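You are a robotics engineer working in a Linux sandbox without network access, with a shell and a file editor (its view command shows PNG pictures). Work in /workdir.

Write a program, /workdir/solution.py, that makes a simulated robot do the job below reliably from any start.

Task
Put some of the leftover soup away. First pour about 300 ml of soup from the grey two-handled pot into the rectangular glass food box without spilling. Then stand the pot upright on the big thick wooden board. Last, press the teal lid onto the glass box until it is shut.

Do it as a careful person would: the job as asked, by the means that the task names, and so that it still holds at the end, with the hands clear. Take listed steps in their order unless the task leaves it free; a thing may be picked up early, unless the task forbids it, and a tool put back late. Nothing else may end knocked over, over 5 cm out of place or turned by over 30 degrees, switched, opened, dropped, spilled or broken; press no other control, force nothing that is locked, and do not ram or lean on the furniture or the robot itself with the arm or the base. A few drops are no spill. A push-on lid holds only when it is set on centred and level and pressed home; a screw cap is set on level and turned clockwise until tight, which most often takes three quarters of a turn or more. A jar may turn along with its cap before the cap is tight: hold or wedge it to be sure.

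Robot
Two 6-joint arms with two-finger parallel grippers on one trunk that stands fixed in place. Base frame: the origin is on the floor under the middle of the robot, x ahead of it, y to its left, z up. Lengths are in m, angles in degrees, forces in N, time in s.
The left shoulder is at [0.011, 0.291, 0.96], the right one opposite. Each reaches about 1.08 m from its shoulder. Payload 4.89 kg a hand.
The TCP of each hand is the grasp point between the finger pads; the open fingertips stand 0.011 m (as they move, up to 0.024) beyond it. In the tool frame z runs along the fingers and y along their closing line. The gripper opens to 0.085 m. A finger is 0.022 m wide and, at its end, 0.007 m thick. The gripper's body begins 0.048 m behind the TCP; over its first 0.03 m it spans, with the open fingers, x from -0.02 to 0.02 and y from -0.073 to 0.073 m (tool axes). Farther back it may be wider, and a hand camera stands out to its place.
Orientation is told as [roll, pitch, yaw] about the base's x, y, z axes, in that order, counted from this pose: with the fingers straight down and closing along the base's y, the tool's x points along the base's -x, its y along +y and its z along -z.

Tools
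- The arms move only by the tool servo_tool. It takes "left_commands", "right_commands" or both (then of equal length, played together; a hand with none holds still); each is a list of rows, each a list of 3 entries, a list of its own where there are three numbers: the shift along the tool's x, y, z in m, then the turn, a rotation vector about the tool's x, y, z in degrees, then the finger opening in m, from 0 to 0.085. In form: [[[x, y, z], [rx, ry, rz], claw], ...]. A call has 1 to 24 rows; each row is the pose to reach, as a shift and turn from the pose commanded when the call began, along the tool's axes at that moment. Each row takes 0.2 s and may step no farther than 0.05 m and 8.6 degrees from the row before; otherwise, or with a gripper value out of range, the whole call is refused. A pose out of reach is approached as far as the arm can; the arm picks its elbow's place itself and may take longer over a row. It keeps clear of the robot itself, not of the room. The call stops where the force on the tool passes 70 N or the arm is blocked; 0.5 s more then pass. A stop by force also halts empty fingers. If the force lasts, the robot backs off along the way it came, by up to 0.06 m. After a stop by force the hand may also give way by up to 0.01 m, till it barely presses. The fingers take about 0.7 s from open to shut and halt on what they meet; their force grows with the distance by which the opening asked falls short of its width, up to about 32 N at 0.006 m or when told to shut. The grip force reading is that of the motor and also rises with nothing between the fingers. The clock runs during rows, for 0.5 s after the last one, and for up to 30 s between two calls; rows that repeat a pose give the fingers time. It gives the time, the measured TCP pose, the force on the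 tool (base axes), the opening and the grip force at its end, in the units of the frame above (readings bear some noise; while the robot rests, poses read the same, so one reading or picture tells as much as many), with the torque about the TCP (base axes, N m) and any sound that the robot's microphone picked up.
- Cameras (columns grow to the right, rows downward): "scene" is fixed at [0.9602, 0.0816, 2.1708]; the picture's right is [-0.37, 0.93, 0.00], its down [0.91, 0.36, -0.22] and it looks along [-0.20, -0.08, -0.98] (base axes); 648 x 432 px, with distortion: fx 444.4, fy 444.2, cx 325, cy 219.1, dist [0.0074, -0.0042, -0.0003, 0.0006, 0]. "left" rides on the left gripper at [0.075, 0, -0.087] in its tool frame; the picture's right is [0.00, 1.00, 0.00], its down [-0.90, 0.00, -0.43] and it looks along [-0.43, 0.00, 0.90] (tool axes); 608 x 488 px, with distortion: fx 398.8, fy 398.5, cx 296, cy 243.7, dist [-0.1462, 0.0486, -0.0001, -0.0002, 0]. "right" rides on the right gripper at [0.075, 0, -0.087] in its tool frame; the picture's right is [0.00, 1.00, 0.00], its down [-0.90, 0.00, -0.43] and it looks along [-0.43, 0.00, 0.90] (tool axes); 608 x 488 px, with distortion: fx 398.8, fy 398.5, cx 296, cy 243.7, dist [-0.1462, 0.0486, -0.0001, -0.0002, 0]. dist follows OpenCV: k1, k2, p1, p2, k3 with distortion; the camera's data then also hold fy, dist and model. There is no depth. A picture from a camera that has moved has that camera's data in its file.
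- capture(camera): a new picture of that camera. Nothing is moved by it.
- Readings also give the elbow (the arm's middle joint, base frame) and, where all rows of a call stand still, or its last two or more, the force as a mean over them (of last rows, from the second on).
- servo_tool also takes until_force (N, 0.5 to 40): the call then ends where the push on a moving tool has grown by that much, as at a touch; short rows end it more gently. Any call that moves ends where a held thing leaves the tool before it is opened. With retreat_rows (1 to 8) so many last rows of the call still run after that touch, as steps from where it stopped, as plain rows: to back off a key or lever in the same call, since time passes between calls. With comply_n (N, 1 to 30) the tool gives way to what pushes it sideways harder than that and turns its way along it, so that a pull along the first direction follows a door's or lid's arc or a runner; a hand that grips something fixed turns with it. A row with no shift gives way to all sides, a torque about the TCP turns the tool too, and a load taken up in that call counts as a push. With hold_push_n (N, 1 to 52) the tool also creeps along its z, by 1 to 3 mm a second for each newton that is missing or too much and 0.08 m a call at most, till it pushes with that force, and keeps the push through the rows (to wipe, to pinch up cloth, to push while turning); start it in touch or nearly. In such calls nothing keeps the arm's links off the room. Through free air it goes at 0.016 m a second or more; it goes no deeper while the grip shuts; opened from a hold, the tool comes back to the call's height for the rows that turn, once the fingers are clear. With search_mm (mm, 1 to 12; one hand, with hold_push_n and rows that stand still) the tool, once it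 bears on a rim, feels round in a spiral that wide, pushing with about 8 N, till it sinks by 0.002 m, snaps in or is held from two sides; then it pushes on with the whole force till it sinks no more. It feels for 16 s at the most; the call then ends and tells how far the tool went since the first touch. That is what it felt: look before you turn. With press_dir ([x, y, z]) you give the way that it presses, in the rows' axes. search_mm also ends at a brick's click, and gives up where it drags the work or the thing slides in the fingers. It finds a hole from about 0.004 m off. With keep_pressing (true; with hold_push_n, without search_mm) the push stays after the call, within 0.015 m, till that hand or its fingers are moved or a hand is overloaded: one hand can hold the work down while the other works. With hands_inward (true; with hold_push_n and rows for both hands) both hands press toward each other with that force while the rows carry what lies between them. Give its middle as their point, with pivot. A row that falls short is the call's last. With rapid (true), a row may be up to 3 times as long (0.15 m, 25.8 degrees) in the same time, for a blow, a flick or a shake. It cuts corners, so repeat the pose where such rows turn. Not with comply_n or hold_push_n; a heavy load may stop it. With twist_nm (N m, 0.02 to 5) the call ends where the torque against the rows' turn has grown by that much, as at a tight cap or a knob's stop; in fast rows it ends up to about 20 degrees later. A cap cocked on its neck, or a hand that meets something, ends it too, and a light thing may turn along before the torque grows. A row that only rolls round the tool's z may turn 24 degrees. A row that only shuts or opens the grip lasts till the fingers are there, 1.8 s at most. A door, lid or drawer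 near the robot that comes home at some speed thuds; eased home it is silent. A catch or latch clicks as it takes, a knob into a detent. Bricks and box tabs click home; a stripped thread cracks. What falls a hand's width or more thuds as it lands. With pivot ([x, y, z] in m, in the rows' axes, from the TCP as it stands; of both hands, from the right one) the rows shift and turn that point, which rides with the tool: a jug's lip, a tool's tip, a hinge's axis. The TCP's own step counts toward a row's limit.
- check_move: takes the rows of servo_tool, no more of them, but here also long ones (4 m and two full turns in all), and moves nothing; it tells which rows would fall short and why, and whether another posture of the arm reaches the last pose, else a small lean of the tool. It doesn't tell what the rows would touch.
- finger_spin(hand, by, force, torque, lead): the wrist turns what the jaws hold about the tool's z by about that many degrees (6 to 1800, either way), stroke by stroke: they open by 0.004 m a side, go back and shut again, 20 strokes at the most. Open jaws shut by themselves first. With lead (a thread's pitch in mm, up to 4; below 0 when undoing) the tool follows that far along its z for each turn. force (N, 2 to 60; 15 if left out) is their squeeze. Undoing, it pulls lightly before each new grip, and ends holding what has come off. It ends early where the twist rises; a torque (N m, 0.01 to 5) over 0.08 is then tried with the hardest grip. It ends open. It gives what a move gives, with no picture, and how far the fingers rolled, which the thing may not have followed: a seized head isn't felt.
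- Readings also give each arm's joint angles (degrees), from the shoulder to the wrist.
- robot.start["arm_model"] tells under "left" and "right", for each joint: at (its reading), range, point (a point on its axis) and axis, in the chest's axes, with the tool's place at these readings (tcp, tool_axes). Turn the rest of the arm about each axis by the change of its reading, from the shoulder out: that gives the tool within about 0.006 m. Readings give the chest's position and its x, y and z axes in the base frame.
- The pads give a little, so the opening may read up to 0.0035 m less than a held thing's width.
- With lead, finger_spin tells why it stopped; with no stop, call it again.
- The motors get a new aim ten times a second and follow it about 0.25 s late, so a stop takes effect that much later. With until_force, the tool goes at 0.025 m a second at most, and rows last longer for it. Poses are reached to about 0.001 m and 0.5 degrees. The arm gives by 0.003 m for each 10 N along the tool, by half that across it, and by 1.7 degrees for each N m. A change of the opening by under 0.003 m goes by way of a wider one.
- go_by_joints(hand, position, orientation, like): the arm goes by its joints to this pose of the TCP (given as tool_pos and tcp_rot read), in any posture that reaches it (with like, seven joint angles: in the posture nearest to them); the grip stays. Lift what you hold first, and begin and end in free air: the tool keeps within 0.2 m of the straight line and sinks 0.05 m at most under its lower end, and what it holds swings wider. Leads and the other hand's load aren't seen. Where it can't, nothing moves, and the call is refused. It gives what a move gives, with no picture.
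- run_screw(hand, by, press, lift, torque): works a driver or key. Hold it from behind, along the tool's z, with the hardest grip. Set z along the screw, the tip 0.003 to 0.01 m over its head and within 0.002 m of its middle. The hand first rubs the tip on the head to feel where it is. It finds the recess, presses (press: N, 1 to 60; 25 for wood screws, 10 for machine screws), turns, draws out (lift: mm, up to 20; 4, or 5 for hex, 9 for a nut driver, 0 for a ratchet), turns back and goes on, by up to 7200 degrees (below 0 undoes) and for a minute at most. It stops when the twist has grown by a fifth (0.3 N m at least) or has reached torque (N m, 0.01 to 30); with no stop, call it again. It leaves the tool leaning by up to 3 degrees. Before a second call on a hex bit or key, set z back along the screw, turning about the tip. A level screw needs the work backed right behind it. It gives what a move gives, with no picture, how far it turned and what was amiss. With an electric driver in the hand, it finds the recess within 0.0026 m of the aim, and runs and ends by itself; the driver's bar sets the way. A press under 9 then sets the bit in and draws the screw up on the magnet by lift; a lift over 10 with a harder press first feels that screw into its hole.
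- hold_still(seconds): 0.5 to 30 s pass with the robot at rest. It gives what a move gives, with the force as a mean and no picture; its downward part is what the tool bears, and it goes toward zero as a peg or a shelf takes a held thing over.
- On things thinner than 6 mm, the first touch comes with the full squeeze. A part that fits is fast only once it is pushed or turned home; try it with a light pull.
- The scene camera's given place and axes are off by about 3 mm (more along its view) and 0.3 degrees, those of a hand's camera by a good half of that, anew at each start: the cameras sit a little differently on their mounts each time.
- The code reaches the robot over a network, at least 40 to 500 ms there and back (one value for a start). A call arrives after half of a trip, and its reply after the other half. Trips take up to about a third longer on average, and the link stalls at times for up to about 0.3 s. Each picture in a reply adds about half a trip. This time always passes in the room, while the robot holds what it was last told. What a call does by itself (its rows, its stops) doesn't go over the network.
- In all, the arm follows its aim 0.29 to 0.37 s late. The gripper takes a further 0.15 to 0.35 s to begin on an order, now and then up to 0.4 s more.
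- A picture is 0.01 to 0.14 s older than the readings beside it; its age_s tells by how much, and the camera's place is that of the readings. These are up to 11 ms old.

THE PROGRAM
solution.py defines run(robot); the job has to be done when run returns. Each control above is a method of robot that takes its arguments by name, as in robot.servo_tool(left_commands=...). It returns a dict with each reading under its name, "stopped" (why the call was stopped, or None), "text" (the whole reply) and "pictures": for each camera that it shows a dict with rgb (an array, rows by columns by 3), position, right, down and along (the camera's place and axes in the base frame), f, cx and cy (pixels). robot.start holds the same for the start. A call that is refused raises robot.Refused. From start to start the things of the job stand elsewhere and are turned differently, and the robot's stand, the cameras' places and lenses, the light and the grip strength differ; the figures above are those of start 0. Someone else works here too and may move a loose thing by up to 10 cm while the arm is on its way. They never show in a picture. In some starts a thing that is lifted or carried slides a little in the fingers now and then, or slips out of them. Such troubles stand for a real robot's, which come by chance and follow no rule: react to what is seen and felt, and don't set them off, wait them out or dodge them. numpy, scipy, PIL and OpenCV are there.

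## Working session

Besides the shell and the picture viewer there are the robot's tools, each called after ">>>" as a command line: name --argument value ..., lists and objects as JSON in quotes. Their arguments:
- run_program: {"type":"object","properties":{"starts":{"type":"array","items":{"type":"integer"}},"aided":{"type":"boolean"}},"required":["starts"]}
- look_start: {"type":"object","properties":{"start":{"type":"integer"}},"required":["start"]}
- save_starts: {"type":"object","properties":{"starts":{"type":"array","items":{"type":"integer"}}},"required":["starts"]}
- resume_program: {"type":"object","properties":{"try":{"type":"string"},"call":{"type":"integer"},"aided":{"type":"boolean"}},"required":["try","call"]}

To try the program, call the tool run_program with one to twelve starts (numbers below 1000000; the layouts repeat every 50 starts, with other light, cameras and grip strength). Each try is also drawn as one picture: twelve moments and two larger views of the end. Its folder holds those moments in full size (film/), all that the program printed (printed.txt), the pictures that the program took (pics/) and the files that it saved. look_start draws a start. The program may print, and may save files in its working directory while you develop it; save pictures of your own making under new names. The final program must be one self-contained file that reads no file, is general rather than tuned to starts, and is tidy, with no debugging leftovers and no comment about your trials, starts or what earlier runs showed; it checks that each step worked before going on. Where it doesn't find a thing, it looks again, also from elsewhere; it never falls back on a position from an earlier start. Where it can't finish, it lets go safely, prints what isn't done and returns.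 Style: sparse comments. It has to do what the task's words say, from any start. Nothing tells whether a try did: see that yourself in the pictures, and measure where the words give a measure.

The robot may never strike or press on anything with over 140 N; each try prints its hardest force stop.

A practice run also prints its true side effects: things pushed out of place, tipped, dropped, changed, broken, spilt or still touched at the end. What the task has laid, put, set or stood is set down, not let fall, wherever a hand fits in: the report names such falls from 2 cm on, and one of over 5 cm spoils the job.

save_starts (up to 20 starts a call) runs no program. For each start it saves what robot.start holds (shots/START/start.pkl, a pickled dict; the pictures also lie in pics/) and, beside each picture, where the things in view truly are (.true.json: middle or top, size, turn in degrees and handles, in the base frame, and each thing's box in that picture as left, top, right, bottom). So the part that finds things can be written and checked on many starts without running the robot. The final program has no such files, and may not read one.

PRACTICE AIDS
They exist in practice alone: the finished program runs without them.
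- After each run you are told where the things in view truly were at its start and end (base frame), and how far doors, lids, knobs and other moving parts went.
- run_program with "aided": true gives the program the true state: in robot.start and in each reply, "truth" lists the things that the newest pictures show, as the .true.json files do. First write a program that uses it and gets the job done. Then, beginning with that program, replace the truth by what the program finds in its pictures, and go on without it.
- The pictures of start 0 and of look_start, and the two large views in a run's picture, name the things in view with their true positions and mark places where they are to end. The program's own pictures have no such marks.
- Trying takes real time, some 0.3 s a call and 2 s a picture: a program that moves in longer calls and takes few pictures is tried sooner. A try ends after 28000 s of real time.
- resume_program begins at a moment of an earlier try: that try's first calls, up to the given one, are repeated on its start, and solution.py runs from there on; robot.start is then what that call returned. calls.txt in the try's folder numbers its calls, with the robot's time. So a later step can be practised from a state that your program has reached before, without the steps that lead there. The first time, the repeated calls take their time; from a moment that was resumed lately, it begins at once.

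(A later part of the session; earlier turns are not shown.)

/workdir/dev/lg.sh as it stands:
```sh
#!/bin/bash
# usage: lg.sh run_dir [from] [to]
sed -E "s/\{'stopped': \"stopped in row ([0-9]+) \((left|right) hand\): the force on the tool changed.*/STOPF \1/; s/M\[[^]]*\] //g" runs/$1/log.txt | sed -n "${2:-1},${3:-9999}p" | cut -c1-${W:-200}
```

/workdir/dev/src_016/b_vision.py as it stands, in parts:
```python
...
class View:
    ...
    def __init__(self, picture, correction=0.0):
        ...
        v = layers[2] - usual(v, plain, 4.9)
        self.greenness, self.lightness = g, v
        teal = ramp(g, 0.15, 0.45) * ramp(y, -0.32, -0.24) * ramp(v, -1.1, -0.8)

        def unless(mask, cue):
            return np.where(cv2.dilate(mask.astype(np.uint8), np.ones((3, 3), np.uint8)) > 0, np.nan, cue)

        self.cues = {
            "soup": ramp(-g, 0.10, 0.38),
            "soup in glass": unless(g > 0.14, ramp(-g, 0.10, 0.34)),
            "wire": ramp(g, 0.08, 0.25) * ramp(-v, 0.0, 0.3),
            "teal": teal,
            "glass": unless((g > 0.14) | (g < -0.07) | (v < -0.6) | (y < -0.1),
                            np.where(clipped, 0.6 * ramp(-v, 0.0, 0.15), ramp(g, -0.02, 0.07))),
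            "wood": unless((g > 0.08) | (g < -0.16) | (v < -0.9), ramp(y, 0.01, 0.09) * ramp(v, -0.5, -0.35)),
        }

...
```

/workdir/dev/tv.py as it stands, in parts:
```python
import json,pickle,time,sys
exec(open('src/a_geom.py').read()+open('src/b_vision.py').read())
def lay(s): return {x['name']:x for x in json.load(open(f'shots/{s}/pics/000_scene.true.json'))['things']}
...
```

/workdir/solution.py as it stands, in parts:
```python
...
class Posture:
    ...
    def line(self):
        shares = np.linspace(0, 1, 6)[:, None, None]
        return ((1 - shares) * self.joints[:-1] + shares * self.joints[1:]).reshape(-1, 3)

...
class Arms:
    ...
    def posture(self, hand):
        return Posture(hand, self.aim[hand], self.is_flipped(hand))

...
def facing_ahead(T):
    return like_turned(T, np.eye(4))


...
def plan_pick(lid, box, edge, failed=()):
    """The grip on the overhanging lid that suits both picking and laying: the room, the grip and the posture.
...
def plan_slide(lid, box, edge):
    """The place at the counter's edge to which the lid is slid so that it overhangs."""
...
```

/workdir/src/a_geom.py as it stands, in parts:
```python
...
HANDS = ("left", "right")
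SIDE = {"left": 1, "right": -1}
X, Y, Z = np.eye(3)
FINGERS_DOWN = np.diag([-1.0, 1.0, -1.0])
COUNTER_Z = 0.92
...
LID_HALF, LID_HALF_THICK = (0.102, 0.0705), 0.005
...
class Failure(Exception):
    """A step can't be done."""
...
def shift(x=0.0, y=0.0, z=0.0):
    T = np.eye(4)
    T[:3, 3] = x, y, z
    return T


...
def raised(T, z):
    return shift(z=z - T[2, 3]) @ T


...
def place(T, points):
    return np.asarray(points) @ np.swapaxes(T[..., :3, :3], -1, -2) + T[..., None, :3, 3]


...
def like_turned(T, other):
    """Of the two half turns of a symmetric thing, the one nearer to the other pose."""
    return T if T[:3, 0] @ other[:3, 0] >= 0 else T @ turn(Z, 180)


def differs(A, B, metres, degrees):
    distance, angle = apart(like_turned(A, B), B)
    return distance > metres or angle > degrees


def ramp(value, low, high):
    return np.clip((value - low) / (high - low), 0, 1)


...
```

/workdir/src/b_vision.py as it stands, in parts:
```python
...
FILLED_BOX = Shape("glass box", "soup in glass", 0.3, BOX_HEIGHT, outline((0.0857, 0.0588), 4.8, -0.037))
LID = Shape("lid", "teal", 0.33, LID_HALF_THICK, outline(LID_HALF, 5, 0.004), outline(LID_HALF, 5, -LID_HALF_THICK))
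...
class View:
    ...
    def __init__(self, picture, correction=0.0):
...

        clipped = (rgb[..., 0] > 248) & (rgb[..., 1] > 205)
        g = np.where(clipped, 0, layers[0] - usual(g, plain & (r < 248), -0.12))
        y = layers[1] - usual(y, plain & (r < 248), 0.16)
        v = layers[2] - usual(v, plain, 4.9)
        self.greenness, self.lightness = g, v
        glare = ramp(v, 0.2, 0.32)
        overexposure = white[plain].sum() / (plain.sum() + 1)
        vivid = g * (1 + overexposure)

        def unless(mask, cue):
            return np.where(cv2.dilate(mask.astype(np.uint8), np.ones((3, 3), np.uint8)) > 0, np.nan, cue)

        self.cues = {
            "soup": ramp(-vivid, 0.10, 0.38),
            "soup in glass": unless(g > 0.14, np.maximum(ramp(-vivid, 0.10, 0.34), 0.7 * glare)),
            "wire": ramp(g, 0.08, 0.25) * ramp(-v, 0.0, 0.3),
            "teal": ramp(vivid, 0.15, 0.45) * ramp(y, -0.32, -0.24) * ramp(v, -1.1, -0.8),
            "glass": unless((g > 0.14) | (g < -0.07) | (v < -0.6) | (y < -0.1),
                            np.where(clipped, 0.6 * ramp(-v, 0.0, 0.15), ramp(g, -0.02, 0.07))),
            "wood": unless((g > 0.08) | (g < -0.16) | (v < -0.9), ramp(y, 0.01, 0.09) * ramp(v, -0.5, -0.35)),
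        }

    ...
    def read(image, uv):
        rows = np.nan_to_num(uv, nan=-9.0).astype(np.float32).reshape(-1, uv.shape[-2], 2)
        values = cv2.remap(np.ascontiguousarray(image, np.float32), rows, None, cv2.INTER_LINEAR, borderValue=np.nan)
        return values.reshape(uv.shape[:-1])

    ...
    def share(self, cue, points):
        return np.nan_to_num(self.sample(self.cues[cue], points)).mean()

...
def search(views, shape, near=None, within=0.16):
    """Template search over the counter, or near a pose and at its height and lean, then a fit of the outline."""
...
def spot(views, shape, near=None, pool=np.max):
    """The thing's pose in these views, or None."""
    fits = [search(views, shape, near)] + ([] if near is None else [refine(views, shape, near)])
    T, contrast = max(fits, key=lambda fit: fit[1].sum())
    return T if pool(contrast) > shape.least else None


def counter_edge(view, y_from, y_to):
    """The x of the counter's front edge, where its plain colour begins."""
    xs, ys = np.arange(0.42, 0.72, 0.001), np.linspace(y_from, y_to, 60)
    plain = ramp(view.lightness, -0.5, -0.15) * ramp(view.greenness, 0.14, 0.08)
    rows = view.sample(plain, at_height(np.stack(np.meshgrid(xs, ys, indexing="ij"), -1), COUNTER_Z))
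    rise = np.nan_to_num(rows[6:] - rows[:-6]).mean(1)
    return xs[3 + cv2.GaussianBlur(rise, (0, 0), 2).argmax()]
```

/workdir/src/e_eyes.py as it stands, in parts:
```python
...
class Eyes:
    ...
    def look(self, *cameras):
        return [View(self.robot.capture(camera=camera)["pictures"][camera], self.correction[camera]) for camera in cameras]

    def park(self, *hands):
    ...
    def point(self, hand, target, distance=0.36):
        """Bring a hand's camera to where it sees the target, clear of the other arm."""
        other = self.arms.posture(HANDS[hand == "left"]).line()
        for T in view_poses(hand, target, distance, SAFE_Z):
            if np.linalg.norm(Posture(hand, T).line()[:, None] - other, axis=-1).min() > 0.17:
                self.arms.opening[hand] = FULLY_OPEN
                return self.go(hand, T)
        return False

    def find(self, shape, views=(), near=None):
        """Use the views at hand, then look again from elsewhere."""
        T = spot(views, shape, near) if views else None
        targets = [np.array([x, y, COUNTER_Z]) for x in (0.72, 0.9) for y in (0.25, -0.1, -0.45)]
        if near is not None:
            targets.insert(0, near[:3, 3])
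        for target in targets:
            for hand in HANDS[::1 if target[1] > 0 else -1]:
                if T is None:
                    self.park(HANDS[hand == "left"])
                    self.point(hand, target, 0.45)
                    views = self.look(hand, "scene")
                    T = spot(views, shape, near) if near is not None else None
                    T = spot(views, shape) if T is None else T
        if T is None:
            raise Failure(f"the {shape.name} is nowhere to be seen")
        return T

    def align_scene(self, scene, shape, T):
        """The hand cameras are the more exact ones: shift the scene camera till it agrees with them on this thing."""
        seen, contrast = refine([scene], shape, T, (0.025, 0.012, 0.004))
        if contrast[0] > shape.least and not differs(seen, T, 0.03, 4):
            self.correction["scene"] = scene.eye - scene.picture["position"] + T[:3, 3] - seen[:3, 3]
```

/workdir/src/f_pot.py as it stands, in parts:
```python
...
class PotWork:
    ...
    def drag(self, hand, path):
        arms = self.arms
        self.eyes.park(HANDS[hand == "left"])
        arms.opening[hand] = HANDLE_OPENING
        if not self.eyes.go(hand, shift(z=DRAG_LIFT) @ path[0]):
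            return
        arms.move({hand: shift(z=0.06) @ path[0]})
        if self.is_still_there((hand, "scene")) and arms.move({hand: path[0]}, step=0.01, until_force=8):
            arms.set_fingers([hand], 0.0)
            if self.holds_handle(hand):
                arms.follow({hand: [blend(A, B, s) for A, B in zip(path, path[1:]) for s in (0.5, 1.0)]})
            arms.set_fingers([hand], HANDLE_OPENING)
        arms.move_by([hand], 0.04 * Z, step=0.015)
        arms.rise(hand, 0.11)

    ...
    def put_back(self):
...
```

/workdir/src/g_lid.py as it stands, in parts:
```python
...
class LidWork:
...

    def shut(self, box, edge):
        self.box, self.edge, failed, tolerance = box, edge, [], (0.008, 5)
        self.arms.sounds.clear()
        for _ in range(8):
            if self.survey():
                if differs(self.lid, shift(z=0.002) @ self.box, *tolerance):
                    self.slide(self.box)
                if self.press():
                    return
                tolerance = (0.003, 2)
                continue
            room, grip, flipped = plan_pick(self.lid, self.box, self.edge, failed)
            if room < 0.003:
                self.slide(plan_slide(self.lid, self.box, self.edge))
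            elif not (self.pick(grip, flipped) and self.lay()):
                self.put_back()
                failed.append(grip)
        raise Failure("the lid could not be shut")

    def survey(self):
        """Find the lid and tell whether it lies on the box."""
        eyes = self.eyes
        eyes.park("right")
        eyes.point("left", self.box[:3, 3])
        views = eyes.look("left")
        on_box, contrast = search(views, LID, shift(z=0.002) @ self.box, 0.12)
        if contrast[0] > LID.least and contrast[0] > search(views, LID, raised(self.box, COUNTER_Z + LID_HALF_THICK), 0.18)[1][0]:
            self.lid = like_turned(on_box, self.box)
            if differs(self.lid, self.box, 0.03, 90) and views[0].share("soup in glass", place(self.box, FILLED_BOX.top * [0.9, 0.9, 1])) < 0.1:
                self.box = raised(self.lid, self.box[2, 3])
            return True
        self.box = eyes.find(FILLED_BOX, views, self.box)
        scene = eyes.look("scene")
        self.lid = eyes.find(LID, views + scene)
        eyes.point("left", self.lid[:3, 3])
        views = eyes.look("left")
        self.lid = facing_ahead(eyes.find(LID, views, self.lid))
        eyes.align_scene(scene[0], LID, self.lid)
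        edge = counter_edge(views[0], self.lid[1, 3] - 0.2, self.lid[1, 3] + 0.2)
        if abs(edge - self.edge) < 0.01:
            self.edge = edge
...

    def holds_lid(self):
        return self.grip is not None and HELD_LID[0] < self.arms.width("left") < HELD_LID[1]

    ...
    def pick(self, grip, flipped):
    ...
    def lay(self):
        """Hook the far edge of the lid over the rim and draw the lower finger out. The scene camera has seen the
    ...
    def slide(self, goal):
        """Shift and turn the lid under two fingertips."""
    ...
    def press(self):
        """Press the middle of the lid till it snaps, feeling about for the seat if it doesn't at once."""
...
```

```bash
cd /workdir && python3 - <<'E'
p='src/b_vision.py';s=open(p).read()
s=s.replace('''        vivid = g * (1 + overexposure)
''','')
s=s.replace('ramp(-vivid,','ramp(-g,').replace('ramp(vivid, 0.15, 0.45)','ramp(g * (1 + overexposure), 0.15, 0.45)')
open(p,'w').write(s)
p='src/e_eyes.py';s=open(p).read()
s=s.replace('''        other = self.arms.posture(HANDS[hand == "left"]).line()
''','''        self.park(OTHER[hand])
        other = self.arms.posture(OTHER[hand]).line()
''')
s=s.replace('''                    self.park(HANDS[hand == "left"])
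''','')
open(p,'w').write(s)
p='src/a_geom.py';s=open(p).read()
s=s.replace('''SIDE = {"left": 1, "right": -1}
''','''OTHER = {"left": "right", "right": "left"}
SIDE = {"left": 1, "right": -1}
''')
open(p,'w').write(s)
p='src/f_pot.py';s=open(p).read()
s=s.replace('HANDS[hand == "left"]','OTHER[hand]')
open(p,'w').write(s)
p='src/g_lid.py';s=open(p).read()
a,b=s.index('    def shut('),s.index('    def holds_lid(')
s=s[:a]+'''    def shut(self, box, edge):
        self.box, self.edge, failed, tolerance = box, edge, [], (0.016, 8)
        self.arms.sounds.clear()
        for _ in range(14):
            on_box = self.survey()
            self.eyes.park("right")
            if on_box:
                if differs(self.lid, shift(z=0.002) @ self.box, *tolerance):
                    self.slide(self.box)
                if self.press():
                    return
                tolerance = (0.003, 2)
                continue
            room, grip, flipped = plan_pick(self.lid, self.box, self.edge, failed)
            if room < 0.003:
                self.slide(plan_slide(self.lid, self.box, self.edge))
            elif not (self.pick(grip, flipped) and self.lay()):
                self.put_back()
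                failed.append(grip)
        raise Failure("the lid could not be shut")

    def shows_on_box(self, views):
        """A lid far from where the box was, and no soup showing there, means that both were moved."""
        lid, contrast = search(views, LID, shift(z=0.002) @ self.box, 0.12)
        on_counter = search(views, LID, raised(self.box, COUNTER_Z + LID_HALF_THICK), 0.18)[1]
        if contrast[0] < max(LID.least, on_counter[0]):
            return False
        self.lid = like_turned(lid, self.box)
        soup = views[0].share("soup in glass", place(self.box, FILLED_BOX.top * [0.9, 0.9, 1]))
        if differs(self.lid, self.box, 0.03, 90) and soup < 0.1:
            self.box = raised(self.lid, self.box[2, 3])
        return True

    def survey(self):
        """Find the box and the lid, and tell whether the lid lies on the box."""
        eyes = self.eyes
        for hand in HANDS:
            eyes.point(hand, self.box[:3, 3])
            views = eyes.look(hand)
            if self.shows_on_box(views):
                return True
            if spot(views, FILLED_BOX, self.box) is not None:
                break
        self.box = eyes.find(FILLED_BOX, views, self.box)
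        scene = eyes.look("scene")
        self.lid = eyes.find(LID, views + scene)
        eyes.point("left", self.lid[:3, 3])
        views = eyes.look("left")
        self.lid = facing_ahead(eyes.find(LID, views, self.lid))
        eyes.align_scene(scene[0], LID, self.lid)
        edge = counter_edge(views[0], self.lid[1, 3] - 0.2, self.lid[1, 3] + 0.2)
        if abs(edge - self.edge) < 0.01:
            self.edge = edge
        return False

'''+s[b:]
open(p,'w').write(s)
E
grep -n 'HANDS\[' src/*.py; sed -n 28,60p src/e_eyes.py; cat src/*.py dev/dbg.py > solution.py; python3 -c "
import os;os.chdir('/tmp');exec(open('/workdir/solution.py').read())"
```

```text
src/e_eyes.py:51:            for hand in HANDS[::1 if target[1] > 0 else -1]:
        """Take an empty hand through free air, by way of its parking place where there is no direct way."""
        if self.arms.travel(hand, goal, flipped):
            return True
        self.park(hand)
        return self.arms.travel(hand, goal, flipped)

    def point(self, hand, target, distance=0.36):
        """Bring a hand's camera to where it sees the target, clear of the other arm."""
        self.park(OTHER[hand])
        other = self.arms.posture(OTHER[hand]).line()
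        for T in view_poses(hand, target, distance, SAFE_Z):
            if np.linalg.norm(Posture(hand, T).line()[:, None] - other, axis=-1).min() > 0.17:
                self.arms.opening[hand] = FULLY_OPEN
                return self.go(hand, T)
        return False

    def find(self, shape, views=(), near=None):
        """Use the views at hand, then look again from elsewhere."""
        T = spot(views, shape, near) if views else None
        targets = [np.array([x, y, COUNTER_Z]) for x in (0.72, 0.9) for y in (0.25, -0.1, -0.45)]
        if near is not None:
            targets.insert(0, near[:3, 3])
        for target in targets:
            for hand in HANDS[::1 if target[1] > 0 else -1]:
                if T is None:
                    self.point(hand, target, 0.45)
                    views = self.look(hand, "scene")
                    T = spot(views, shape, near) if near is not None else None
                    T = spot(views, shape) if T is None else T
        if T is None:
            raise Failure(f"the {shape.name} is nowhere to be seen")
        return T
```

>>> run_program --starts '[114,118,122,123,129,130,131,132,135,137,138,139]' --aided false

```text
start 114: the program ran to its end; ended at 434 s after 119 calls; force stops 0; side effects: none; picture: runs/020_start114/film.png
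truly, at the start (base frame, m): enamel pot middle [0.79, -0.135, 0.969], turned -152.0 degrees; glass food box middle [0.756, 0.162, 0.95], turned 13.0 degrees; pastry board middle [0.92, -0.529, 0.92], turned 180.0 degrees; box lid middle [0.62, 0.35, 0.925], turned 180.0 degrees
truly, at the end (base frame, m): enamel pot middle [0.845, -0.481, 0.989], turned -81.0 degrees; glass food box middle [0.756, 0.162, 0.95], turned 13.0 degrees; pastry board middle [0.92, -0.529, 0.92], turned 180.0 degrees
truly, parts that move: hand soap pump slides from 0 (shut) to 14 (open) mm: -0 at the start, -0 to -0 on the way, -0 at the end
Done, with about 315 ml in the box.

start 118: the program ran to its end; ended at 292 s after 122 calls; force stops 0; side effects: none; picture: runs/020_start118/film.png
truly, at the start (base frame, m): enamel pot middle [0.806, -0.038, 0.969], turned -171.0 degrees; glass food box middle [0.734, 0.25, 0.95], turned -12.0 degrees; pastry board middle [0.921, -0.425, 0.93], turned 1.0 degrees
truly, at the end (base frame, m): enamel pot middle [0.785, -0.077, 0.969], turned -130.0 degrees; glass food box middle [0.734, 0.25, 0.95], turned -12.0 degrees; pastry board middle [0.921, -0.425, 0.93], turned 1.0 degrees; box lid middle [0.67, 0.45, 0.925], turned 180.0 degrees
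truly, parts that move: hand soap pump slides from 0 (shut) to 14 (open) mm: -0 at the start, -0 to -0 on the way, -0 at the end
Not done: pour the soup, stand the pot on the board, shut the box (the controller broke the call off; the robot may have moved).

start 122: the program ran to its end; ended at 297 s after 123 calls; force stops 0; side effects: none; picture: runs/020_start122/film.png
truly, at the start (base frame, m): enamel pot middle [0.801, -0.041, 0.969], turned 4.0 degrees; glass food box middle [0.866, 0.237, 0.95], turned 142.0 degrees; pastry board middle [0.924, -0.396, 0.93], turned 180.0 degrees
truly, at the end (base frame, m): enamel pot middle [0.75, 0.04, 0.969], turned -51.0 degrees; glass food box middle [0.866, 0.237, 0.95], turned 142.0 degrees; pastry board middle [0.924, -0.396, 0.93], turned 180.0 degrees; box lid middle [0.67, 0.45, 0.925], turned 180.0 degrees
Not done: pour the soup, stand the pot on the board, shut the box (the controller broke the call off; the robot may have moved).

start 123: the program ran to its end; ended at 331 s after 123 calls; force stops 0; side effects: none; picture: runs/020_start123/film.png
truly, at the start (base frame, m): enamel pot middle [0.838, -0.049, 0.969], turned -11.0 degrees; glass food box middle [0.839, 0.212, 0.95], turned 174.0 degrees; pastry board middle [0.805, -0.407, 0.93], turned 0.0 degrees; box lid middle [0.62, 0.45, 0.925], turned 180.0 degrees
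truly, at the end (base frame, m): enamel pot middle [0.786, 0.003, 0.969], turned -48.0 degrees; glass food box middle [0.839, 0.212, 0.95], turned 174.0 degrees; pastry board middle [0.805, -0.407, 0.93], turned 0.0 degrees; box lid middle [0.62, 0.45, 0.925], turned 180.0 degrees
truly, parts that move: hand soap pump slides from 0 (shut) to 14 (open) mm: -0 at the start, -0 to -0 on the way, -0 at the end
Not done: pour the soup, stand the pot on the board, shut the box (the controller broke the call off; the robot may have moved).

start 129: the program ran to its end; ended at 257 s after 89 calls; force stops 0; side effects: none; picture: runs/020_start129/film.png
truly, at the start (base frame, m): enamel pot middle [0.678, -0.08, 0.969], turned 180.0 degrees; glass food box middle [0.728, 0.165, 0.95], turned 5.0 degrees; pastry board middle [0.878, -0.446, 0.93], turned 180.0 degrees; box lid middle [0.62, 0.4, 0.925], turned 180.0 degrees
truly, at the end (base frame, m): enamel pot middle [0.748, -0.077, 0.969], turned 129.0 degrees; glass food box middle [0.728, 0.165, 0.95], turned 5.0 degrees; pastry board middle [0.878, -0.446, 0.93], turned 180.0 degrees; box lid middle [0.62, 0.4, 0.925], turned 180.0 degrees
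Not done: pour the soup, stand the pot on the board, shut the box (the controller broke the call off; the robot may have moved).

start 130: the program ran to its end; ended at 244 s after 82 calls; force stops 0; side effects: none; picture: runs/020_start130/film.png
truly, at the start (base frame, m): enamel pot middle [0.72, -0.054, 0.969], turned 180.0 degrees; glass food box middle [0.669, 0.179, 0.95], turned -18.0 degrees; pastry board middle [0.92, -0.421, 0.92], turned 180.0 degrees; box lid middle [0.62, 0.45, 0.925], turned 180.0 degrees
truly, at the end (base frame, m): enamel pot middle [0.79, -0.063, 0.969], turned -129.0 degrees; glass food box middle [0.669, 0.179, 0.95], turned -18.0 degrees; pastry board middle [0.92, -0.421, 0.92], turned 180.0 degrees; box lid middle [0.62, 0.45, 0.925], turned 180.0 degrees
truly, parts that move: hand soap pump slides from 0 (shut) to 14 (open) mm: -0 at the start, -0 to -0 on the way, -0 at the end
Not done: pour the soup, stand the pot on the board, shut the box (the controller broke the call off; the robot may have moved).

start 131: the program ran to its end; ended at 484 s after 134 calls; force stops 0; side effects: none; picture: runs/020_start131/film.png
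truly, at the start (base frame, m): enamel pot middle [0.706, -0.03, 0.969], turned -180.0 degrees; glass food box middle [0.709, 0.222, 0.95], turned 106.0 degrees; pastry board middle [0.907, -0.396, 0.93], turned -180.0 degrees; box lid middle [0.62, 0.45, 0.925], turned -180.0 degrees
truly, at the end (base frame, m): enamel pot middle [0.893, -0.363, 0.998], turned -91.0 degrees; pastry board middle [0.906, -0.395, 0.93], turned 180.0 degrees; box lid middle [0.709, 0.222, 0.978], turned 106.0 degrees
Done, with about 284 ml in the box.

start 132: the program ran to its end; ended at 265 s after 80 calls; force stops 0; side effects: none; picture: runs/020_start132/film.png
truly, at the start (base frame, m): enamel pot middle [0.708, -0.118, 0.969], turned 166.0 degrees; glass food box middle [0.657, 0.15, 0.95], turned 180.0 degrees; pastry board middle [0.898, -0.496, 0.93], turned -180.0 degrees; box lid middle [0.62, 0.35, 0.925], turned -180.0 degrees
truly, at the end (base frame, m): enamel pot middle [0.73, -0.161, 0.969], turned -132.0 degrees; glass food box middle [0.657, 0.15, 0.95], turned -180.0 degrees; pastry board middle [0.898, -0.496, 0.93], turned -180.0 degrees; box lid middle [0.62, 0.35, 0.925], turned -180.0 degrees
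Not done: pour the soup, stand the pot on the board, shut the box (the controller broke the call off; the robot may have moved).

start 135: the program ran to its end; ended at 273 s after 99 calls; force stops 0; side effects: none; picture: runs/020_start135/film.png
truly, at the start (base frame, m): enamel pot middle [0.714, -0.124, 0.969], turned 9.0 degrees; glass food box middle [0.66, 0.176, 0.95], turned -10.0 degrees; pastry board middle [0.951, -0.496, 0.92], turned -180.0 degrees
truly, at the end (base frame, m): enamel pot middle [0.732, -0.157, 0.969], turned 50.0 degrees; glass food box middle [0.66, 0.176, 0.95], turned -10.0 degrees; pastry board middle [0.951, -0.496, 0.92], turned -180.0 degrees; box lid middle [0.62, 0.35, 0.925], turned -180.0 degrees
Not done: pour the soup, stand the pot on the board, shut the box (the controller broke the call off; the robot may have moved).

start 137: the program ran to its end; ended at 239 s after 75 calls; force stops 0; side effects: none; picture: runs/020_start137/film.png
truly, at the start (base frame, m): enamel pot middle [0.747, -0.007, 0.969], turned -18.0 degrees; glass food box middle [0.763, 0.269, 0.95], turned 161.0 degrees; pastry board middle [0.929, -0.41, 0.93], turned 1.0 degrees
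truly, at the end (base frame, m): enamel pot middle [0.746, 0.032, 0.969], turned -50.0 degrees; glass food box middle [0.763, 0.269, 0.95], turned 161.0 degrees; pastry board middle [0.929, -0.41, 0.93], turned 1.0 degrees; box lid middle [0.62, 0.45, 0.925], turned 180.0 degrees
Not done: pour the soup, stand the pot on the board, shut the box (the controller broke the call off; the robot may have moved).

start 138: the program ran to its end; ended at 476 s after 135 calls; force stops 0; side effects: none; picture: runs/020_start138/film.png
truly, at the start (base frame, m): enamel pot middle [0.761, -0.167, 0.969], turned 165.0 degrees; glass food box middle [0.858, 0.152, 0.95], turned 164.0 degrees; pastry board middle [0.92, -0.532, 0.92], turned -180.0 degrees; box lid middle [0.62, 0.35, 0.925], turned -180.0 degrees
truly, at the end (base frame, m): enamel pot middle [0.845, -0.481, 0.989], turned 100.0 degrees; glass food box middle [0.858, 0.152, 0.95], turned 164.0 degrees; pastry board middle [0.92, -0.532, 0.92], turned 180.0 degrees
Done, with about 314 ml in the box.

start 139: the program ran to its end; ended at 416 s after 127 calls; force stops 0; side effects: none; picture: runs/020_start139/film.png
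truly, at the start (base frame, m): enamel pot middle [0.72, -0.066, 0.969], turned 180.0 degrees; glass food box middle [0.797, 0.189, 0.95], turned 66.0 degrees; pastry board middle [0.92, -0.433, 0.92], turned 180.0 degrees; box lid middle [0.62, 0.45, 0.925], turned 180.0 degrees
truly, at the end (base frame, m): enamel pot middle [0.895, -0.433, 0.989], turned -79.0 degrees; glass food box middle [0.797, 0.189, 0.95], turned 66.0 degrees; pastry board middle [0.92, -0.433, 0.92], turned 180.0 degrees
Done, with about 295 ml in the box.
```

```bash
cd /workdir; for s in 118 122 123 129 130 132 135 137; do echo "=== $s"; n=$(grep -n REFUSED runs/020_start$s/log.txt | grep broke | head -1 | cut -d: -f1); W=230 dev/lg.sh 020_start$s $((n-4)) $((n+6)); tail -1 runs/020_start$s/log.txt; done; for s in 114 131 138 139; do tail -1 runs/020_start$s/log.txt; grep -c REFUSED runs/020_start$s/log.txt; done; ls -la --time-style=full-iso runs/020_start*/log.txt runs/020_start*/solution.py | cut -c30-
```

```text
=== 118
 169.4 > weight 3
 173.0   #49 hold_ l [0.6452, 0.4103, 1.1445] [-35.7, 28.0, 33.4] F[0.62, 8.23, -15.12] w0.0115/26 r [0.6458, 0.0892, 1.1391] [35.4, 27.9, -33.3] F[-0.48, -8.53, -14.45] w0.0119/27 
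 173.0 < weight 29.57
 173.0 > weight 25
 173.0   REFUSED hold_still the controller broke the call off; the robot may have moved
 173.0 > put_back
 188.3   #51 servo l [0.6429, 0.4109, 1.1411] [-63.4, -18.2, 30.7] F[-1.0, 3.7, -14.3] w0.0115/26 r [0.6439, 0.0899, 1.1333] [63.1, -18.7, -30.9] F[1.0, -4.6, -15.1] w0.0119/27 
 193.4   #52 servo l [0.88, 0.0453, 1.1468] [-63.1, -18.2, -9.6] F[1.7, 1.4, -15.3] w0.0115/27 r [0.6762, -0.2032, 1.1371] [64.2, -18.3, -71.0] F[-1.7, -1.3, -14.2] w0.0119/27 
 193.4 > set_down
 198.2   #53 servo l [0.8833, 0.0473, 1.0792] [-63.0, -18.3, -9.4] F[5.1, 5.2, -14.8] w0.0115/27 r [0.6766, -0.2033, 1.0679] [64.0, -18.3, -71.1] F[-4.0, -5.5, -13.9] w0.0119/26 STOPF 20
 199.4   #54 hold_ l [0.8833, 0.0473, 1.079] [-63.0, -18.4, -9.4] F[4.13, 4.91, -14.55] w0.0115/28 r [0.6765, -0.2033, 1.0681] [64.0, -18.4, -71.1] F[-4.31, -5.2, -15.02] w0.0119/27 
 292.1 end, real 2427 s
=== 122
 176.8 > weight 3
 180.4   #50 hold_ l [0.7877, 0.4, 1.1443] [-35.6, 27.9, 31.5] F[0.48, 3.98, -15.21] w0.0119/24 r [0.7769, 0.0822, 1.143] [35.7, 28.5, -34.9] F[-0.53, -4.01, -14.6] w0.0122/24 
 180.4 < weight 29.810000000000002
 180.4 > weight 25
 180.4   REFUSED hold_still the controller broke the call off; the robot may have moved
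 180.4 > put_back
 195.2   #52 servo l [0.7865, 0.3998, 1.1396] [-63.5, -19.0, 29.4] F[-0.1, -0.3, -14.1] w0.0118/24 r [0.7753, 0.0816, 1.1397] [63.6, -18.4, -32.3] F[-0.1, 0.3, -14.6] w0.0118/24 
 200.4   #53 servo l [0.6459, 0.1649, 1.1365] [-64.3, -18.1, 71.7] F[-1.8, 2.8, -14.4] w0.0118/24 r [0.8487, -0.0816, 1.1401] [63.1, -18.4, 9.3] F[2.0, -2.7, -14.4] w0.0118/24 
 200.4 > set_down
 203.8   #54 servo l [0.6456, 0.1636, 1.1074] [-64.2, -18.0, 71.4] F[-1.6, 2.8, -15.8] w0.0118/24 r [0.8494, -0.0821, 1.1078] [63.2, -18.5, 8.9] F[3.1, -4.5, -14.4] w0.0118/25 STOPF 14
 205.1   #55 hold_ l [0.6457, 0.1636, 1.1082] [-64.3, -18.2, 71.5] F[-4.19, 4.31, -14.82] w0.0118/24 r [0.8496, -0.0821, 1.1082] [63.3, -18.8, 9.1] F[4.12, -4.31, -14.49] w0.0118/24 
 297.0 end, real 2437 s
=== 123
 190.3 > weight 3
 194.2   #50 hold_ l [0.7546, 0.3748, 1.1439] [-31.0, 25.6, 26.9] F[0.12, 4.86, -14.46] w0.0115/23 r [0.7437, 0.0564, 1.1437] [31.1, 26.0, -30.8] F[-0.11, -4.94, -14.98] w0.0120/23 
 194.2 < weight 29.44
 194.2 > weight 25
 194.2   REFUSED hold_still the controller broke the call off; the robot may have moved
 194.2 > put_back
 209.5   #52 servo l [0.7527, 0.3751, 1.1405] [-56.0, -22.5, 26.1] F[1.1, 1.6, -14.6] w0.0115/23 r [0.7415, 0.0558, 1.1401] [56.3, -22.0, -30.2] F[-1.1, -1.1, -15.4] w0.0118/23 
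 215.1   #53 servo l [0.6748, 0.1185, 1.1402] [-56.6, -21.9, 69.8] F[-1.7, 3.0, -14.9] w0.0115/23 r [0.8879, -0.1211, 1.1418] [55.5, -22.6, 13.7] F[2.2, -3.2, -14.3] w0.0118/23 
 215.1 > set_down
 220.5   #54 servo l [0.6781, 0.1202, 1.0641] [-56.6, -21.9, 69.6] F[-1.5, 1.8, -15.6] w0.0115/23 r [0.8898, -0.1206, 1.0665] [55.6, -22.6, 13.4] F[3.1, -2.3, -14.9] w0.0118/23 STOPF 21
 222.1   #55 hold_ l [0.6775, 0.1203, 1.0634] [-56.6, -21.9, 69.6] F[-3.74, 4.22, -14.48] w0.0115/23 r [0.8893, -0.1206, 1.0664] [55.5, -22.6, 13.4] F[3.84, -4.18, -14.55] w0.0118/23 
 331.1 end, real 2573 s
=== 129
 174.4 > weight 3
 178.0   #50 hold_ l [0.6345, 0.3244, 1.1421] [-35.2, 28.7, 33.3] F[-1.04, 0.01, -13.38] w0.0123/42 r [0.6345, 0.0069, 1.1427] [35.1, 28.5, -33.7] F[0.92, 0.09, -16.05] w0.0115/42 
 178.0 < weight 29.43
 178.0 > weight 25
 178.0   REFUSED hold_still the controller broke the call off; the robot may have moved
 178.0 > put_back
 193.1   #52 servo l [0.6321, 0.3243, 1.1394] [-62.7, -17.8, 30.4] F[0.3, -1.2, -14.7] w0.0117/42 r [0.6325, 0.0068, 1.1391] [63.0, -17.5, -30.7] F[-0.3, 1.9, -14.4] w0.0115/42 
 198.1   #53 servo l [0.6384, 0.0459, 1.1401] [-62.6, -18.2, 70.7] F[-0.7, 1.0, -15.0] w0.0117/42 r [0.8417, -0.1987, 1.1415] [62.8, -17.5, 9.5] F[0.8, -2.3, -14.6] w0.0115/42 
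 198.1 > set_down
 203.9   #54 servo l [0.6396, 0.0457, 1.0383] [-63.4, -17.6, 70.4] F[-2.7, 2.7, -14.4] w0.0117/42 r [0.8435, -0.1983, 1.0399] [62.8, -18.0, 8.8] F[2.3, -1.2, -15.7] w0.0115/42 
 206.8   #55 servo l [0.6395, 0.0454, 1.0098] [-63.4, -17.4, 70.4] F[-0.6, -0.9, -11.3] w0.0117/42 r [0.8436, -0.1984, 1.0113] [62.7, -17.9, 8.9] F[2.3, -0.1, -12.2] w0.0115/42 
 257.3 end, real 2345 s
=== 130
 168.8 > weight 3
 172.4   #49 hold_ l [0.5814, 0.3429, 1.1432] [-35.1, 28.2, 33.7] F[0.55, 10.83, -15.42] w0.0115/29 r [0.5822, 0.0206, 1.1392] [35.7, 27.5, -32.9] F[-0.62, -10.95, -14.09] w0.0122/29 
 172.4 < weight 29.509999999999998
 172.4 > weight 25
 172.4   REFUSED hold_still the controller broke the call off; the robot may have moved
 172.4 > put_back
 187.4   #51 servo l [0.5796, 0.3434, 1.14] [-63.0, -18.2, 31.0] F[0.2, -0.5, -12.9] w0.0115/29 r [0.5816, 0.021, 1.1328] [63.5, -18.9, -30.7] F[-1.2, -1.0, -15.6] w0.0122/28 
 192.5   #52 servo l [0.8819, 0.0639, 1.1409] [-62.2, -17.9, -10.1] F[4.4, 6.8, -13.9] w0.0115/29 r [0.676, -0.1866, 1.1381] [64.3, -18.4, -71.7] F[-4.0, -6.5, -14.4] w0.0122/29 
 192.5 > set_down
 198.4   #53 servo l [0.8852, 0.0647, 1.041] [-62.3, -18.3, -9.7] F[5.0, 6.2, -14.1] w0.0115/28 r [0.6788, -0.1858, 1.0374] [64.4, -18.4, -71.5] F[-5.4, -6.4, -15.4] w0.0122/29 
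 201.2   #54 servo l [0.8843, 0.0642, 1.0115] [-62.4, -17.8, -9.5] F[3.5, 2.0, -12.1] w0.0115/29 r [0.6793, -0.1873, 1.0121] [64.1, -18.5, -71.5] F[-2.5, -2.1, -12.8] w0.0122/29 STOPF 11
 243.8 end, real 2302 s
=== 132
 183.5 > weight 3
 187.3   #49 hold_ l [0.5635, 0.3106, 1.1432] [-35.5, 27.9, 33.2] F[-0.17, 4.36, -14.81] w0.0118/21 r [0.5647, -0.0091, 1.1428] [35.6, 28.1, -33.3] F[0.03, -4.39, -14.63] w0.0118/21 
 187.3 < weight 29.44
 187.3 > weight 25
 187.3   REFUSED hold_still the controller broke the call off; the robot may have moved
 187.3 > put_back
 202.8   #51 servo l [0.5624, 0.3109, 1.14] [-63.5, -18.9, 30.6] F[0.2, 0.3, -14.7] w0.0114/21 r [0.5627, -0.0096, 1.1403] [63.7, -18.6, -30.8] F[-0.3, 0.6, -14.8] w0.0118/21 
 208.4   #52 servo l [0.8298, -0.0392, 1.1439] [-62.6, -18.7, -11.7] F[7.3, 6.9, -14.3] w0.0114/21 r [0.6147, -0.2808, 1.1396] [63.8, -17.9, -73.4] F[-7.7, -7.9, -15.2] w0.0118/21 
 208.4 > set_down
 214.5   #53 servo l [0.8319, -0.0395, 1.0438] [-62.6, -18.8, -11.6] F[6.0, 7.4, -14.3] w0.0114/21 r [0.6172, -0.2795, 1.0393] [63.9, -17.8, -73.5] F[-4.9, -6.2, -14.6] w0.0118/21 
 217.7   #54 servo l [0.8321, -0.0399, 1.0144] [-62.6, -18.8, -11.6] F[6.6, 6.3, -14.2] w0.0114/21 r [0.6176, -0.28, 1.0098] [63.9, -17.8, -73.5] F[-6.0, -6.6, -12.7] w0.0118/20 
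 265.0 end, real 2229 s
=== 135
 172.8 > weight 3
 176.5   #49 hold_ l [0.5677, 0.3352, 1.1424] [-35.4, 28.7, 33.3] F[-0.3, 1.97, -15.12] w0.0118/43 r [0.5672, 0.0178, 1.1418] [35.3, 28.9, -33.5] F[0.24, -2.0, -14.25] w0.0116/43 
 176.5 < weight 29.369999999999997
 176.5 > weight 25
 176.5   REFUSED hold_still the controller broke the call off; the robot may have moved
 176.5 > put_back
 191.9   #51 servo l [0.5656, 0.3352, 1.1392] [-63.4, -17.7, 30.6] F[1.0, 1.8, -14.3] w0.0118/42 r [0.5646, 0.0176, 1.1386] [63.0, -17.2, -30.1] F[-1.6, -3.2, -14.2] w0.0116/42 
 197.0   #52 servo l [0.8261, -0.0324, 1.1427] [-62.9, -17.8, -9.5] F[2.3, 0.2, -14.2] w0.0118/43 r [0.6223, -0.2757, 1.1378] [62.8, -17.3, -70.1] F[-1.3, -1.4, -14.4] w0.0116/42 
 197.0 > set_down
 203.4   #53 servo l [0.8264, -0.0317, 1.0412] [-63.0, -17.8, -9.0] F[3.1, 3.0, -14.7] w0.0118/43 r [0.6236, -0.2762, 1.0368] [62.4, -17.4, -69.9] F[-2.9, -3.1, -14.7] w0.0116/43 STOPF 24
 204.7   #54 hold_ l [0.8263, -0.032, 1.0415] [-62.8, -17.9, -9.1] F[4.65, 3.78, -14.33] w0.0118/43 r [0.6235, -0.2764, 1.0369] [62.5, -17.3, -70.0] F[-4.57, -3.79, -15.17] w0.0116/42 
 273.0 end, real 2311 s
=== 137
 172.6 > weight 3
 176.2   #50 hold_ l [0.6743, 0.4289, 1.1434] [-35.3, 27.8, 33.5] F[0.16, 6.62, -15.22] w0.0116/28 r [0.6737, 0.1066, 1.1429] [35.7, 28.2, -33.5] F[-0.14, -6.77, -14.5] w0.0117/28 
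 176.2 < weight 29.72
 176.2 > weight 25
 176.2   REFUSED hold_still the controller broke the call off; the robot may have moved
 176.2 > put_back
 192.2   #52 servo l [0.6727, 0.4288, 1.1403] [-63.4, -18.7, 30.6] F[0.0, -0.6, -13.8] w0.0116/28 r [0.6712, 0.1062, 1.1404] [63.4, -18.5, -30.9] F[0.0, -0.6, -14.6] w0.0117/28 
 197.4   #53 servo l [0.6335, 0.1547, 1.1387] [-64.0, -18.4, 72.0] F[-5.8, 7.2, -15.3] w0.0116/28 r [0.8416, -0.0976, 1.1423] [62.7, -18.9, 9.0] F[5.6, -7.1, -14.1] w0.0118/28 
 197.4 > set_down
 203.1   #54 servo l [0.6352, 0.1544, 1.0369] [-64.0, -18.4, 71.8] F[-5.4, 3.9, -14.6] w0.0116/28 r [0.8433, -0.0971, 1.0417] [62.7, -19.1, 8.9] F[5.0, -5.0, -15.0] w0.0118/28 
 206.0   #55 servo l [0.6362, 0.1529, 1.0105] [-64.0, -18.4, 71.9] F[-1.0, 1.8, -14.7] w0.0116/28 r [0.8445, -0.098, 1.0141] [62.5, -19.2, 8.8] F[0.5, -1.7, -15.0] w0.0118/28 STOPF 11
 239.2 end, real 2201 s
 434.3 end, real 2978 s
0
 483.5 end, real 2938 s
0
 476.2 end, real 2974 s
0
 415.8 end, real 2755 s
1
6 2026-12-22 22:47:16.784197269 +0000 runs/020_start114/log.txt
1 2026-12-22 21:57:38.362333379 +0000 runs/020_start114/solution.py
7 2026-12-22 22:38:08.509966585 +0000 runs/020_start118/log.txt
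1 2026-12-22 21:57:40.206755018 +0000 runs/020_start118/solution.py
8 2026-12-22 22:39:20.839258189 +0000 runs/020_start122/log.txt
1 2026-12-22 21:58:42.745399409 +0000 runs/020_start122/solution.py
5 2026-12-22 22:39:14.283071179 +0000 runs/020_start123/log.txt
1 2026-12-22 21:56:20.617289911 +0000 runs/020_start123/solution.py
4 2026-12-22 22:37:50.675801219 +0000 runs/020_start129/log.txt
1 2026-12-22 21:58:45.076361876 +0000 runs/020_start129/solution.py
1 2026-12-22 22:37:03.328803234 +0000 runs/020_start130/log.txt
1 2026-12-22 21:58:40.703747159 +0000 runs/020_start130/solution.py
5 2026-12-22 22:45:21.088192389 +0000 runs/020_start131/log.txt
1 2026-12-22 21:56:21.963077414 +0000 runs/020_start131/solution.py
2 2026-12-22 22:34:45.594943379 +0000 runs/020_start132/log.txt
1 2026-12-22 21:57:36.160086534 +0000 runs/020_start132/solution.py
2 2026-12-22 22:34:53.386725172 +0000 runs/020_start135/log.txt
1 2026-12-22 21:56:21.428485952 +0000 runs/020_start135/solution.py
9 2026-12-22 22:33:03.808239905 +0000 runs/020_start137/log.txt
1 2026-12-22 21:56:21.531506665 +0000 runs/020_start137/solution.py
7 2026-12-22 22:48:14.557974774 +0000 runs/020_start138/log.txt
1 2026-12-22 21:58:39.363403160 +0000 runs/020_start138/solution.py
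5 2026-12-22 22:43:38.060190047 +0000 runs/020_start139/log.txt
1 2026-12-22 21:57:41.740691145 +0000 runs/020_start139/solution.py
```

```bash
cd /workdir && for d in runs/018_start* runs/020_start*; do echo -n "${d#runs/}: "; grep -E "< tilt|< weight|> weight|REFUSED hold" $d/log.txt | awk '/> weight/{s=$4} /< weight/{printf "w%s=%.2f ",s,$4} /< tilt/{printf "[%.1f] ",$4} /REFUSED/{printf "BROKE "}'; echo; done; echo; sed -n 44,54p runs/020_start118/calls.txt | cut -c1-260; ls runs/020_start118 | grep -v pkl; ls -la --time-style=full-iso runs/020_start118/*.pkl runs/020_start118/pics | cut -c30- | tail -40
```

```text
018_start52: w30=31.59 w30=31.55 [36.0] [42.0] w3=31.45 w5=31.42 [48.0] w3=30.86 w5=31.00 [54.0] w3=29.72 w25=29.46 [57.7] w3=28.97 w25=28.80 [58.7] w3=28.73 w25=28.62 [0.0] w30=28.70 
018_start57: w30=31.62 w30=31.55 [36.0] [42.0] w3=31.45 w5=31.50 [48.0] w3=30.82 w5=30.44 [54.0] w3=29.49 w25=29.22 [56.7] w3=29.18 w25=28.73 [57.3] w3=28.81 w25=28.55 [0.0] w30=28.63 
018_start66: w30=31.59 w30=31.64 [36.0] [42.0] w3=31.57 w5=31.61 [48.0] w3=30.90 w5=30.85 [54.0] w3=29.46 w25=29.26 [56.7] w3=29.03 w25=28.81 [57.5] w3=28.63 w25=28.64 [0.0] w30=28.63 
018_start78: w30=31.61 w30=31.54 [36.0] [42.0] w3=31.59 w5=31.38 [48.0] w3=31.20 w5=30.77 [54.0] w3=29.60 w25=29.14 [56.4] w3=29.06 w25=28.80 [57.3] w3=28.95 w25=28.62 [0.0] w30=28.62 
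020_start114: w30=31.59 w30=31.56 [36.0] [42.0] w3=31.63 w5=31.53 [48.0] w3=30.70 w5=30.59 [54.0] w3=29.50 w25=29.16 [56.5] w3=28.91 w25=28.72 [57.1] w3=28.71 w25=28.55 [0.0] w30=28.43 
020_start118: w30=31.64 w30=31.58 [36.0] [42.0] w3=31.50 w5=31.70 [48.0] w3=31.00 w5=30.76 [54.0] w3=29.57 BROKE 
020_start122: w30=31.58 w30=31.56 [36.0] [42.0] w3=31.53 w5=31.57 [48.0] w3=31.06 w5=30.75 [54.0] w3=29.81 BROKE 
020_start123: w30=31.50 w30=31.56 [36.0] [42.0] w3=31.57 w5=31.55 [48.0] w3=31.08 w5=30.79 [54.0] w3=29.44 BROKE 
020_start129: w30=31.50 w30=31.54 [36.0] [42.0] w3=31.43 w5=31.59 [48.0] w3=30.86 w5=30.63 [54.0] w3=29.43 BROKE 
020_start130: w30=31.52 w30=31.58 [36.0] [42.0] w3=31.74 w5=31.59 [48.0] w3=31.00 w5=30.57 [54.0] w3=29.51 BROKE 
020_start131: w30=31.53 w30=31.60 [36.0] [42.0] w3=31.67 w5=31.57 [48.0] w3=30.78 w5=30.51 [54.0] w3=29.53 w25=29.27 [57.0] w3=29.14 w25=28.99 [58.7] w3=28.81 w25=28.65 [59.3] w3=28.56 w25=28.63 [0.0] w30=28.73 
020_start132: w30=31.63 w30=31.61 [36.0] [42.0] w3=31.77 w5=31.63 [48.0] w3=31.06 w5=30.74 [54.0] w3=29.44 BROKE 
020_start135: w30=31.58 w30=31.58 [36.0] [42.0] w3=31.73 w5=31.55 [48.0] w3=30.90 w5=30.82 [54.0] w3=29.37 BROKE 
020_start137: w30=31.54 w30=31.62 [36.0] [42.0] w3=31.76 w5=31.55 [48.0] w3=30.72 w5=30.49 [54.0] w3=29.72 BROKE 
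020_start138: w30=31.68 w30=31.58 [36.0] [42.0] w3=31.59 w5=31.49 [48.0] w3=30.82 w5=30.70 [54.0] w3=29.55 w25=29.19 [56.4] w3=28.73 w25=28.77 [57.0] w3=28.53 w25=28.53 [0.0] w30=28.49 
020_start139: w30=31.55 w30=31.53 [36.0] [42.0] w3=31.56 w5=31.56 [48.0] w3=30.76 w5=30.77 [54.0] w3=29.19 w25=29.10 [56.4] w3=28.74 w25=28.58 [0.0] w30=28.59 

44 153.5 s hold_still
45 156.8 s servo_tool
46 160.4 s hold_still
47 166.0 s hold_still
48 169.4 s servo_tool
49 173.0 s hold_still
50 188.3 s servo_tool
51 193.4 s servo_tool
52 198.2 s servo_tool
53 199.4 s hold_still
54 200.6 s servo_tool
calls.txt
film
film.png
log.txt
pics
printed.txt
solution.py
75 1970-01-01 00:00:00.000000000 +0000 000_left.json
74 1970-01-01 00:00:00.000000000 +0000 000_left.png
70 1970-01-01 00:00:00.000000000 +0000 000_right.json
23 1970-01-01 00:00:00.000000000 +0000 000_right.png
76 1970-01-01 00:00:00.000000000 +0000 000_scene.json
70 1970-01-01 00:00:00.000000000 +0000 000_scene.png
77 1970-01-01 00:00:00.000000000 +0000 004_left.json
60 1970-01-01 00:00:00.000000000 +0000 004_left.png
77 1970-01-01 00:00:00.000000000 +0000 005_right.json
05 1970-01-01 00:00:00.000000000 +0000 005_right.png
76 1970-01-01 00:00:00.000000000 +0000 006_scene.json
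60 1970-01-01 00:00:00.000000000 +0000 006_scene.png
78 1970-01-01 00:00:00.000000000 +0000 011_right.json
06 1970-01-01 00:00:00.000000000 +0000 011_right.png
77 1970-01-01 00:00:00.000000000 +0000 012_scene.json
13 1970-01-01 00:00:00.000000000 +0000 012_scene.png
75 1970-01-01 00:00:00.000000000 +0000 026_left.json
89 1970-01-01 00:00:00.000000000 +0000 026_left.png
77 1970-01-01 00:00:00.000000000 +0000 027_right.json
12 1970-01-01 00:00:00.000000000 +0000 027_right.png
77 1970-01-01 00:00:00.000000000 +0000 028_scene.json
81 1970-01-01 00:00:00.000000000 +0000 028_scene.png
77 1970-01-01 00:00:00.000000000 +0000 032_left.json
96 1970-01-01 00:00:00.000000000 +0000 032_left.png
79 1970-01-01 00:00:00.000000000 +0000 033_right.json
99 1970-01-01 00:00:00.000000000 +0000 033_right.png
77 1970-01-01 00:00:00.000000000 +0000 034_scene.json
33 1970-01-01 00:00:00.000000000 +0000 034_scene.png
79 1970-01-01 00:00:00.000000000 +0000 037_left.json
75 1970-01-01 00:00:00.000000000 +0000 037_left.png
79 1970-01-01 00:00:00.000000000 +0000 038_right.json
83 1970-01-01 00:00:00.000000000 +0000 038_right.png
77 1970-01-01 00:00:00.000000000 +0000 039_scene.json
89 1970-01-01 00:00:00.000000000 +0000 039_scene.png
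78 1970-01-01 00:00:00.000000000 +0000 050_left.json
75 1970-01-01 00:00:00.000000000 +0000 050_left.png
77 1970-01-01 00:00:00.000000000 +0000 051_right.json
65 1970-01-01 00:00:00.000000000 +0000 051_right.png
77 1970-01-01 00:00:00.000000000 +0000 052_scene.json
32 1970-01-01 00:00:00.000000000 +0000 052_scene.png
```

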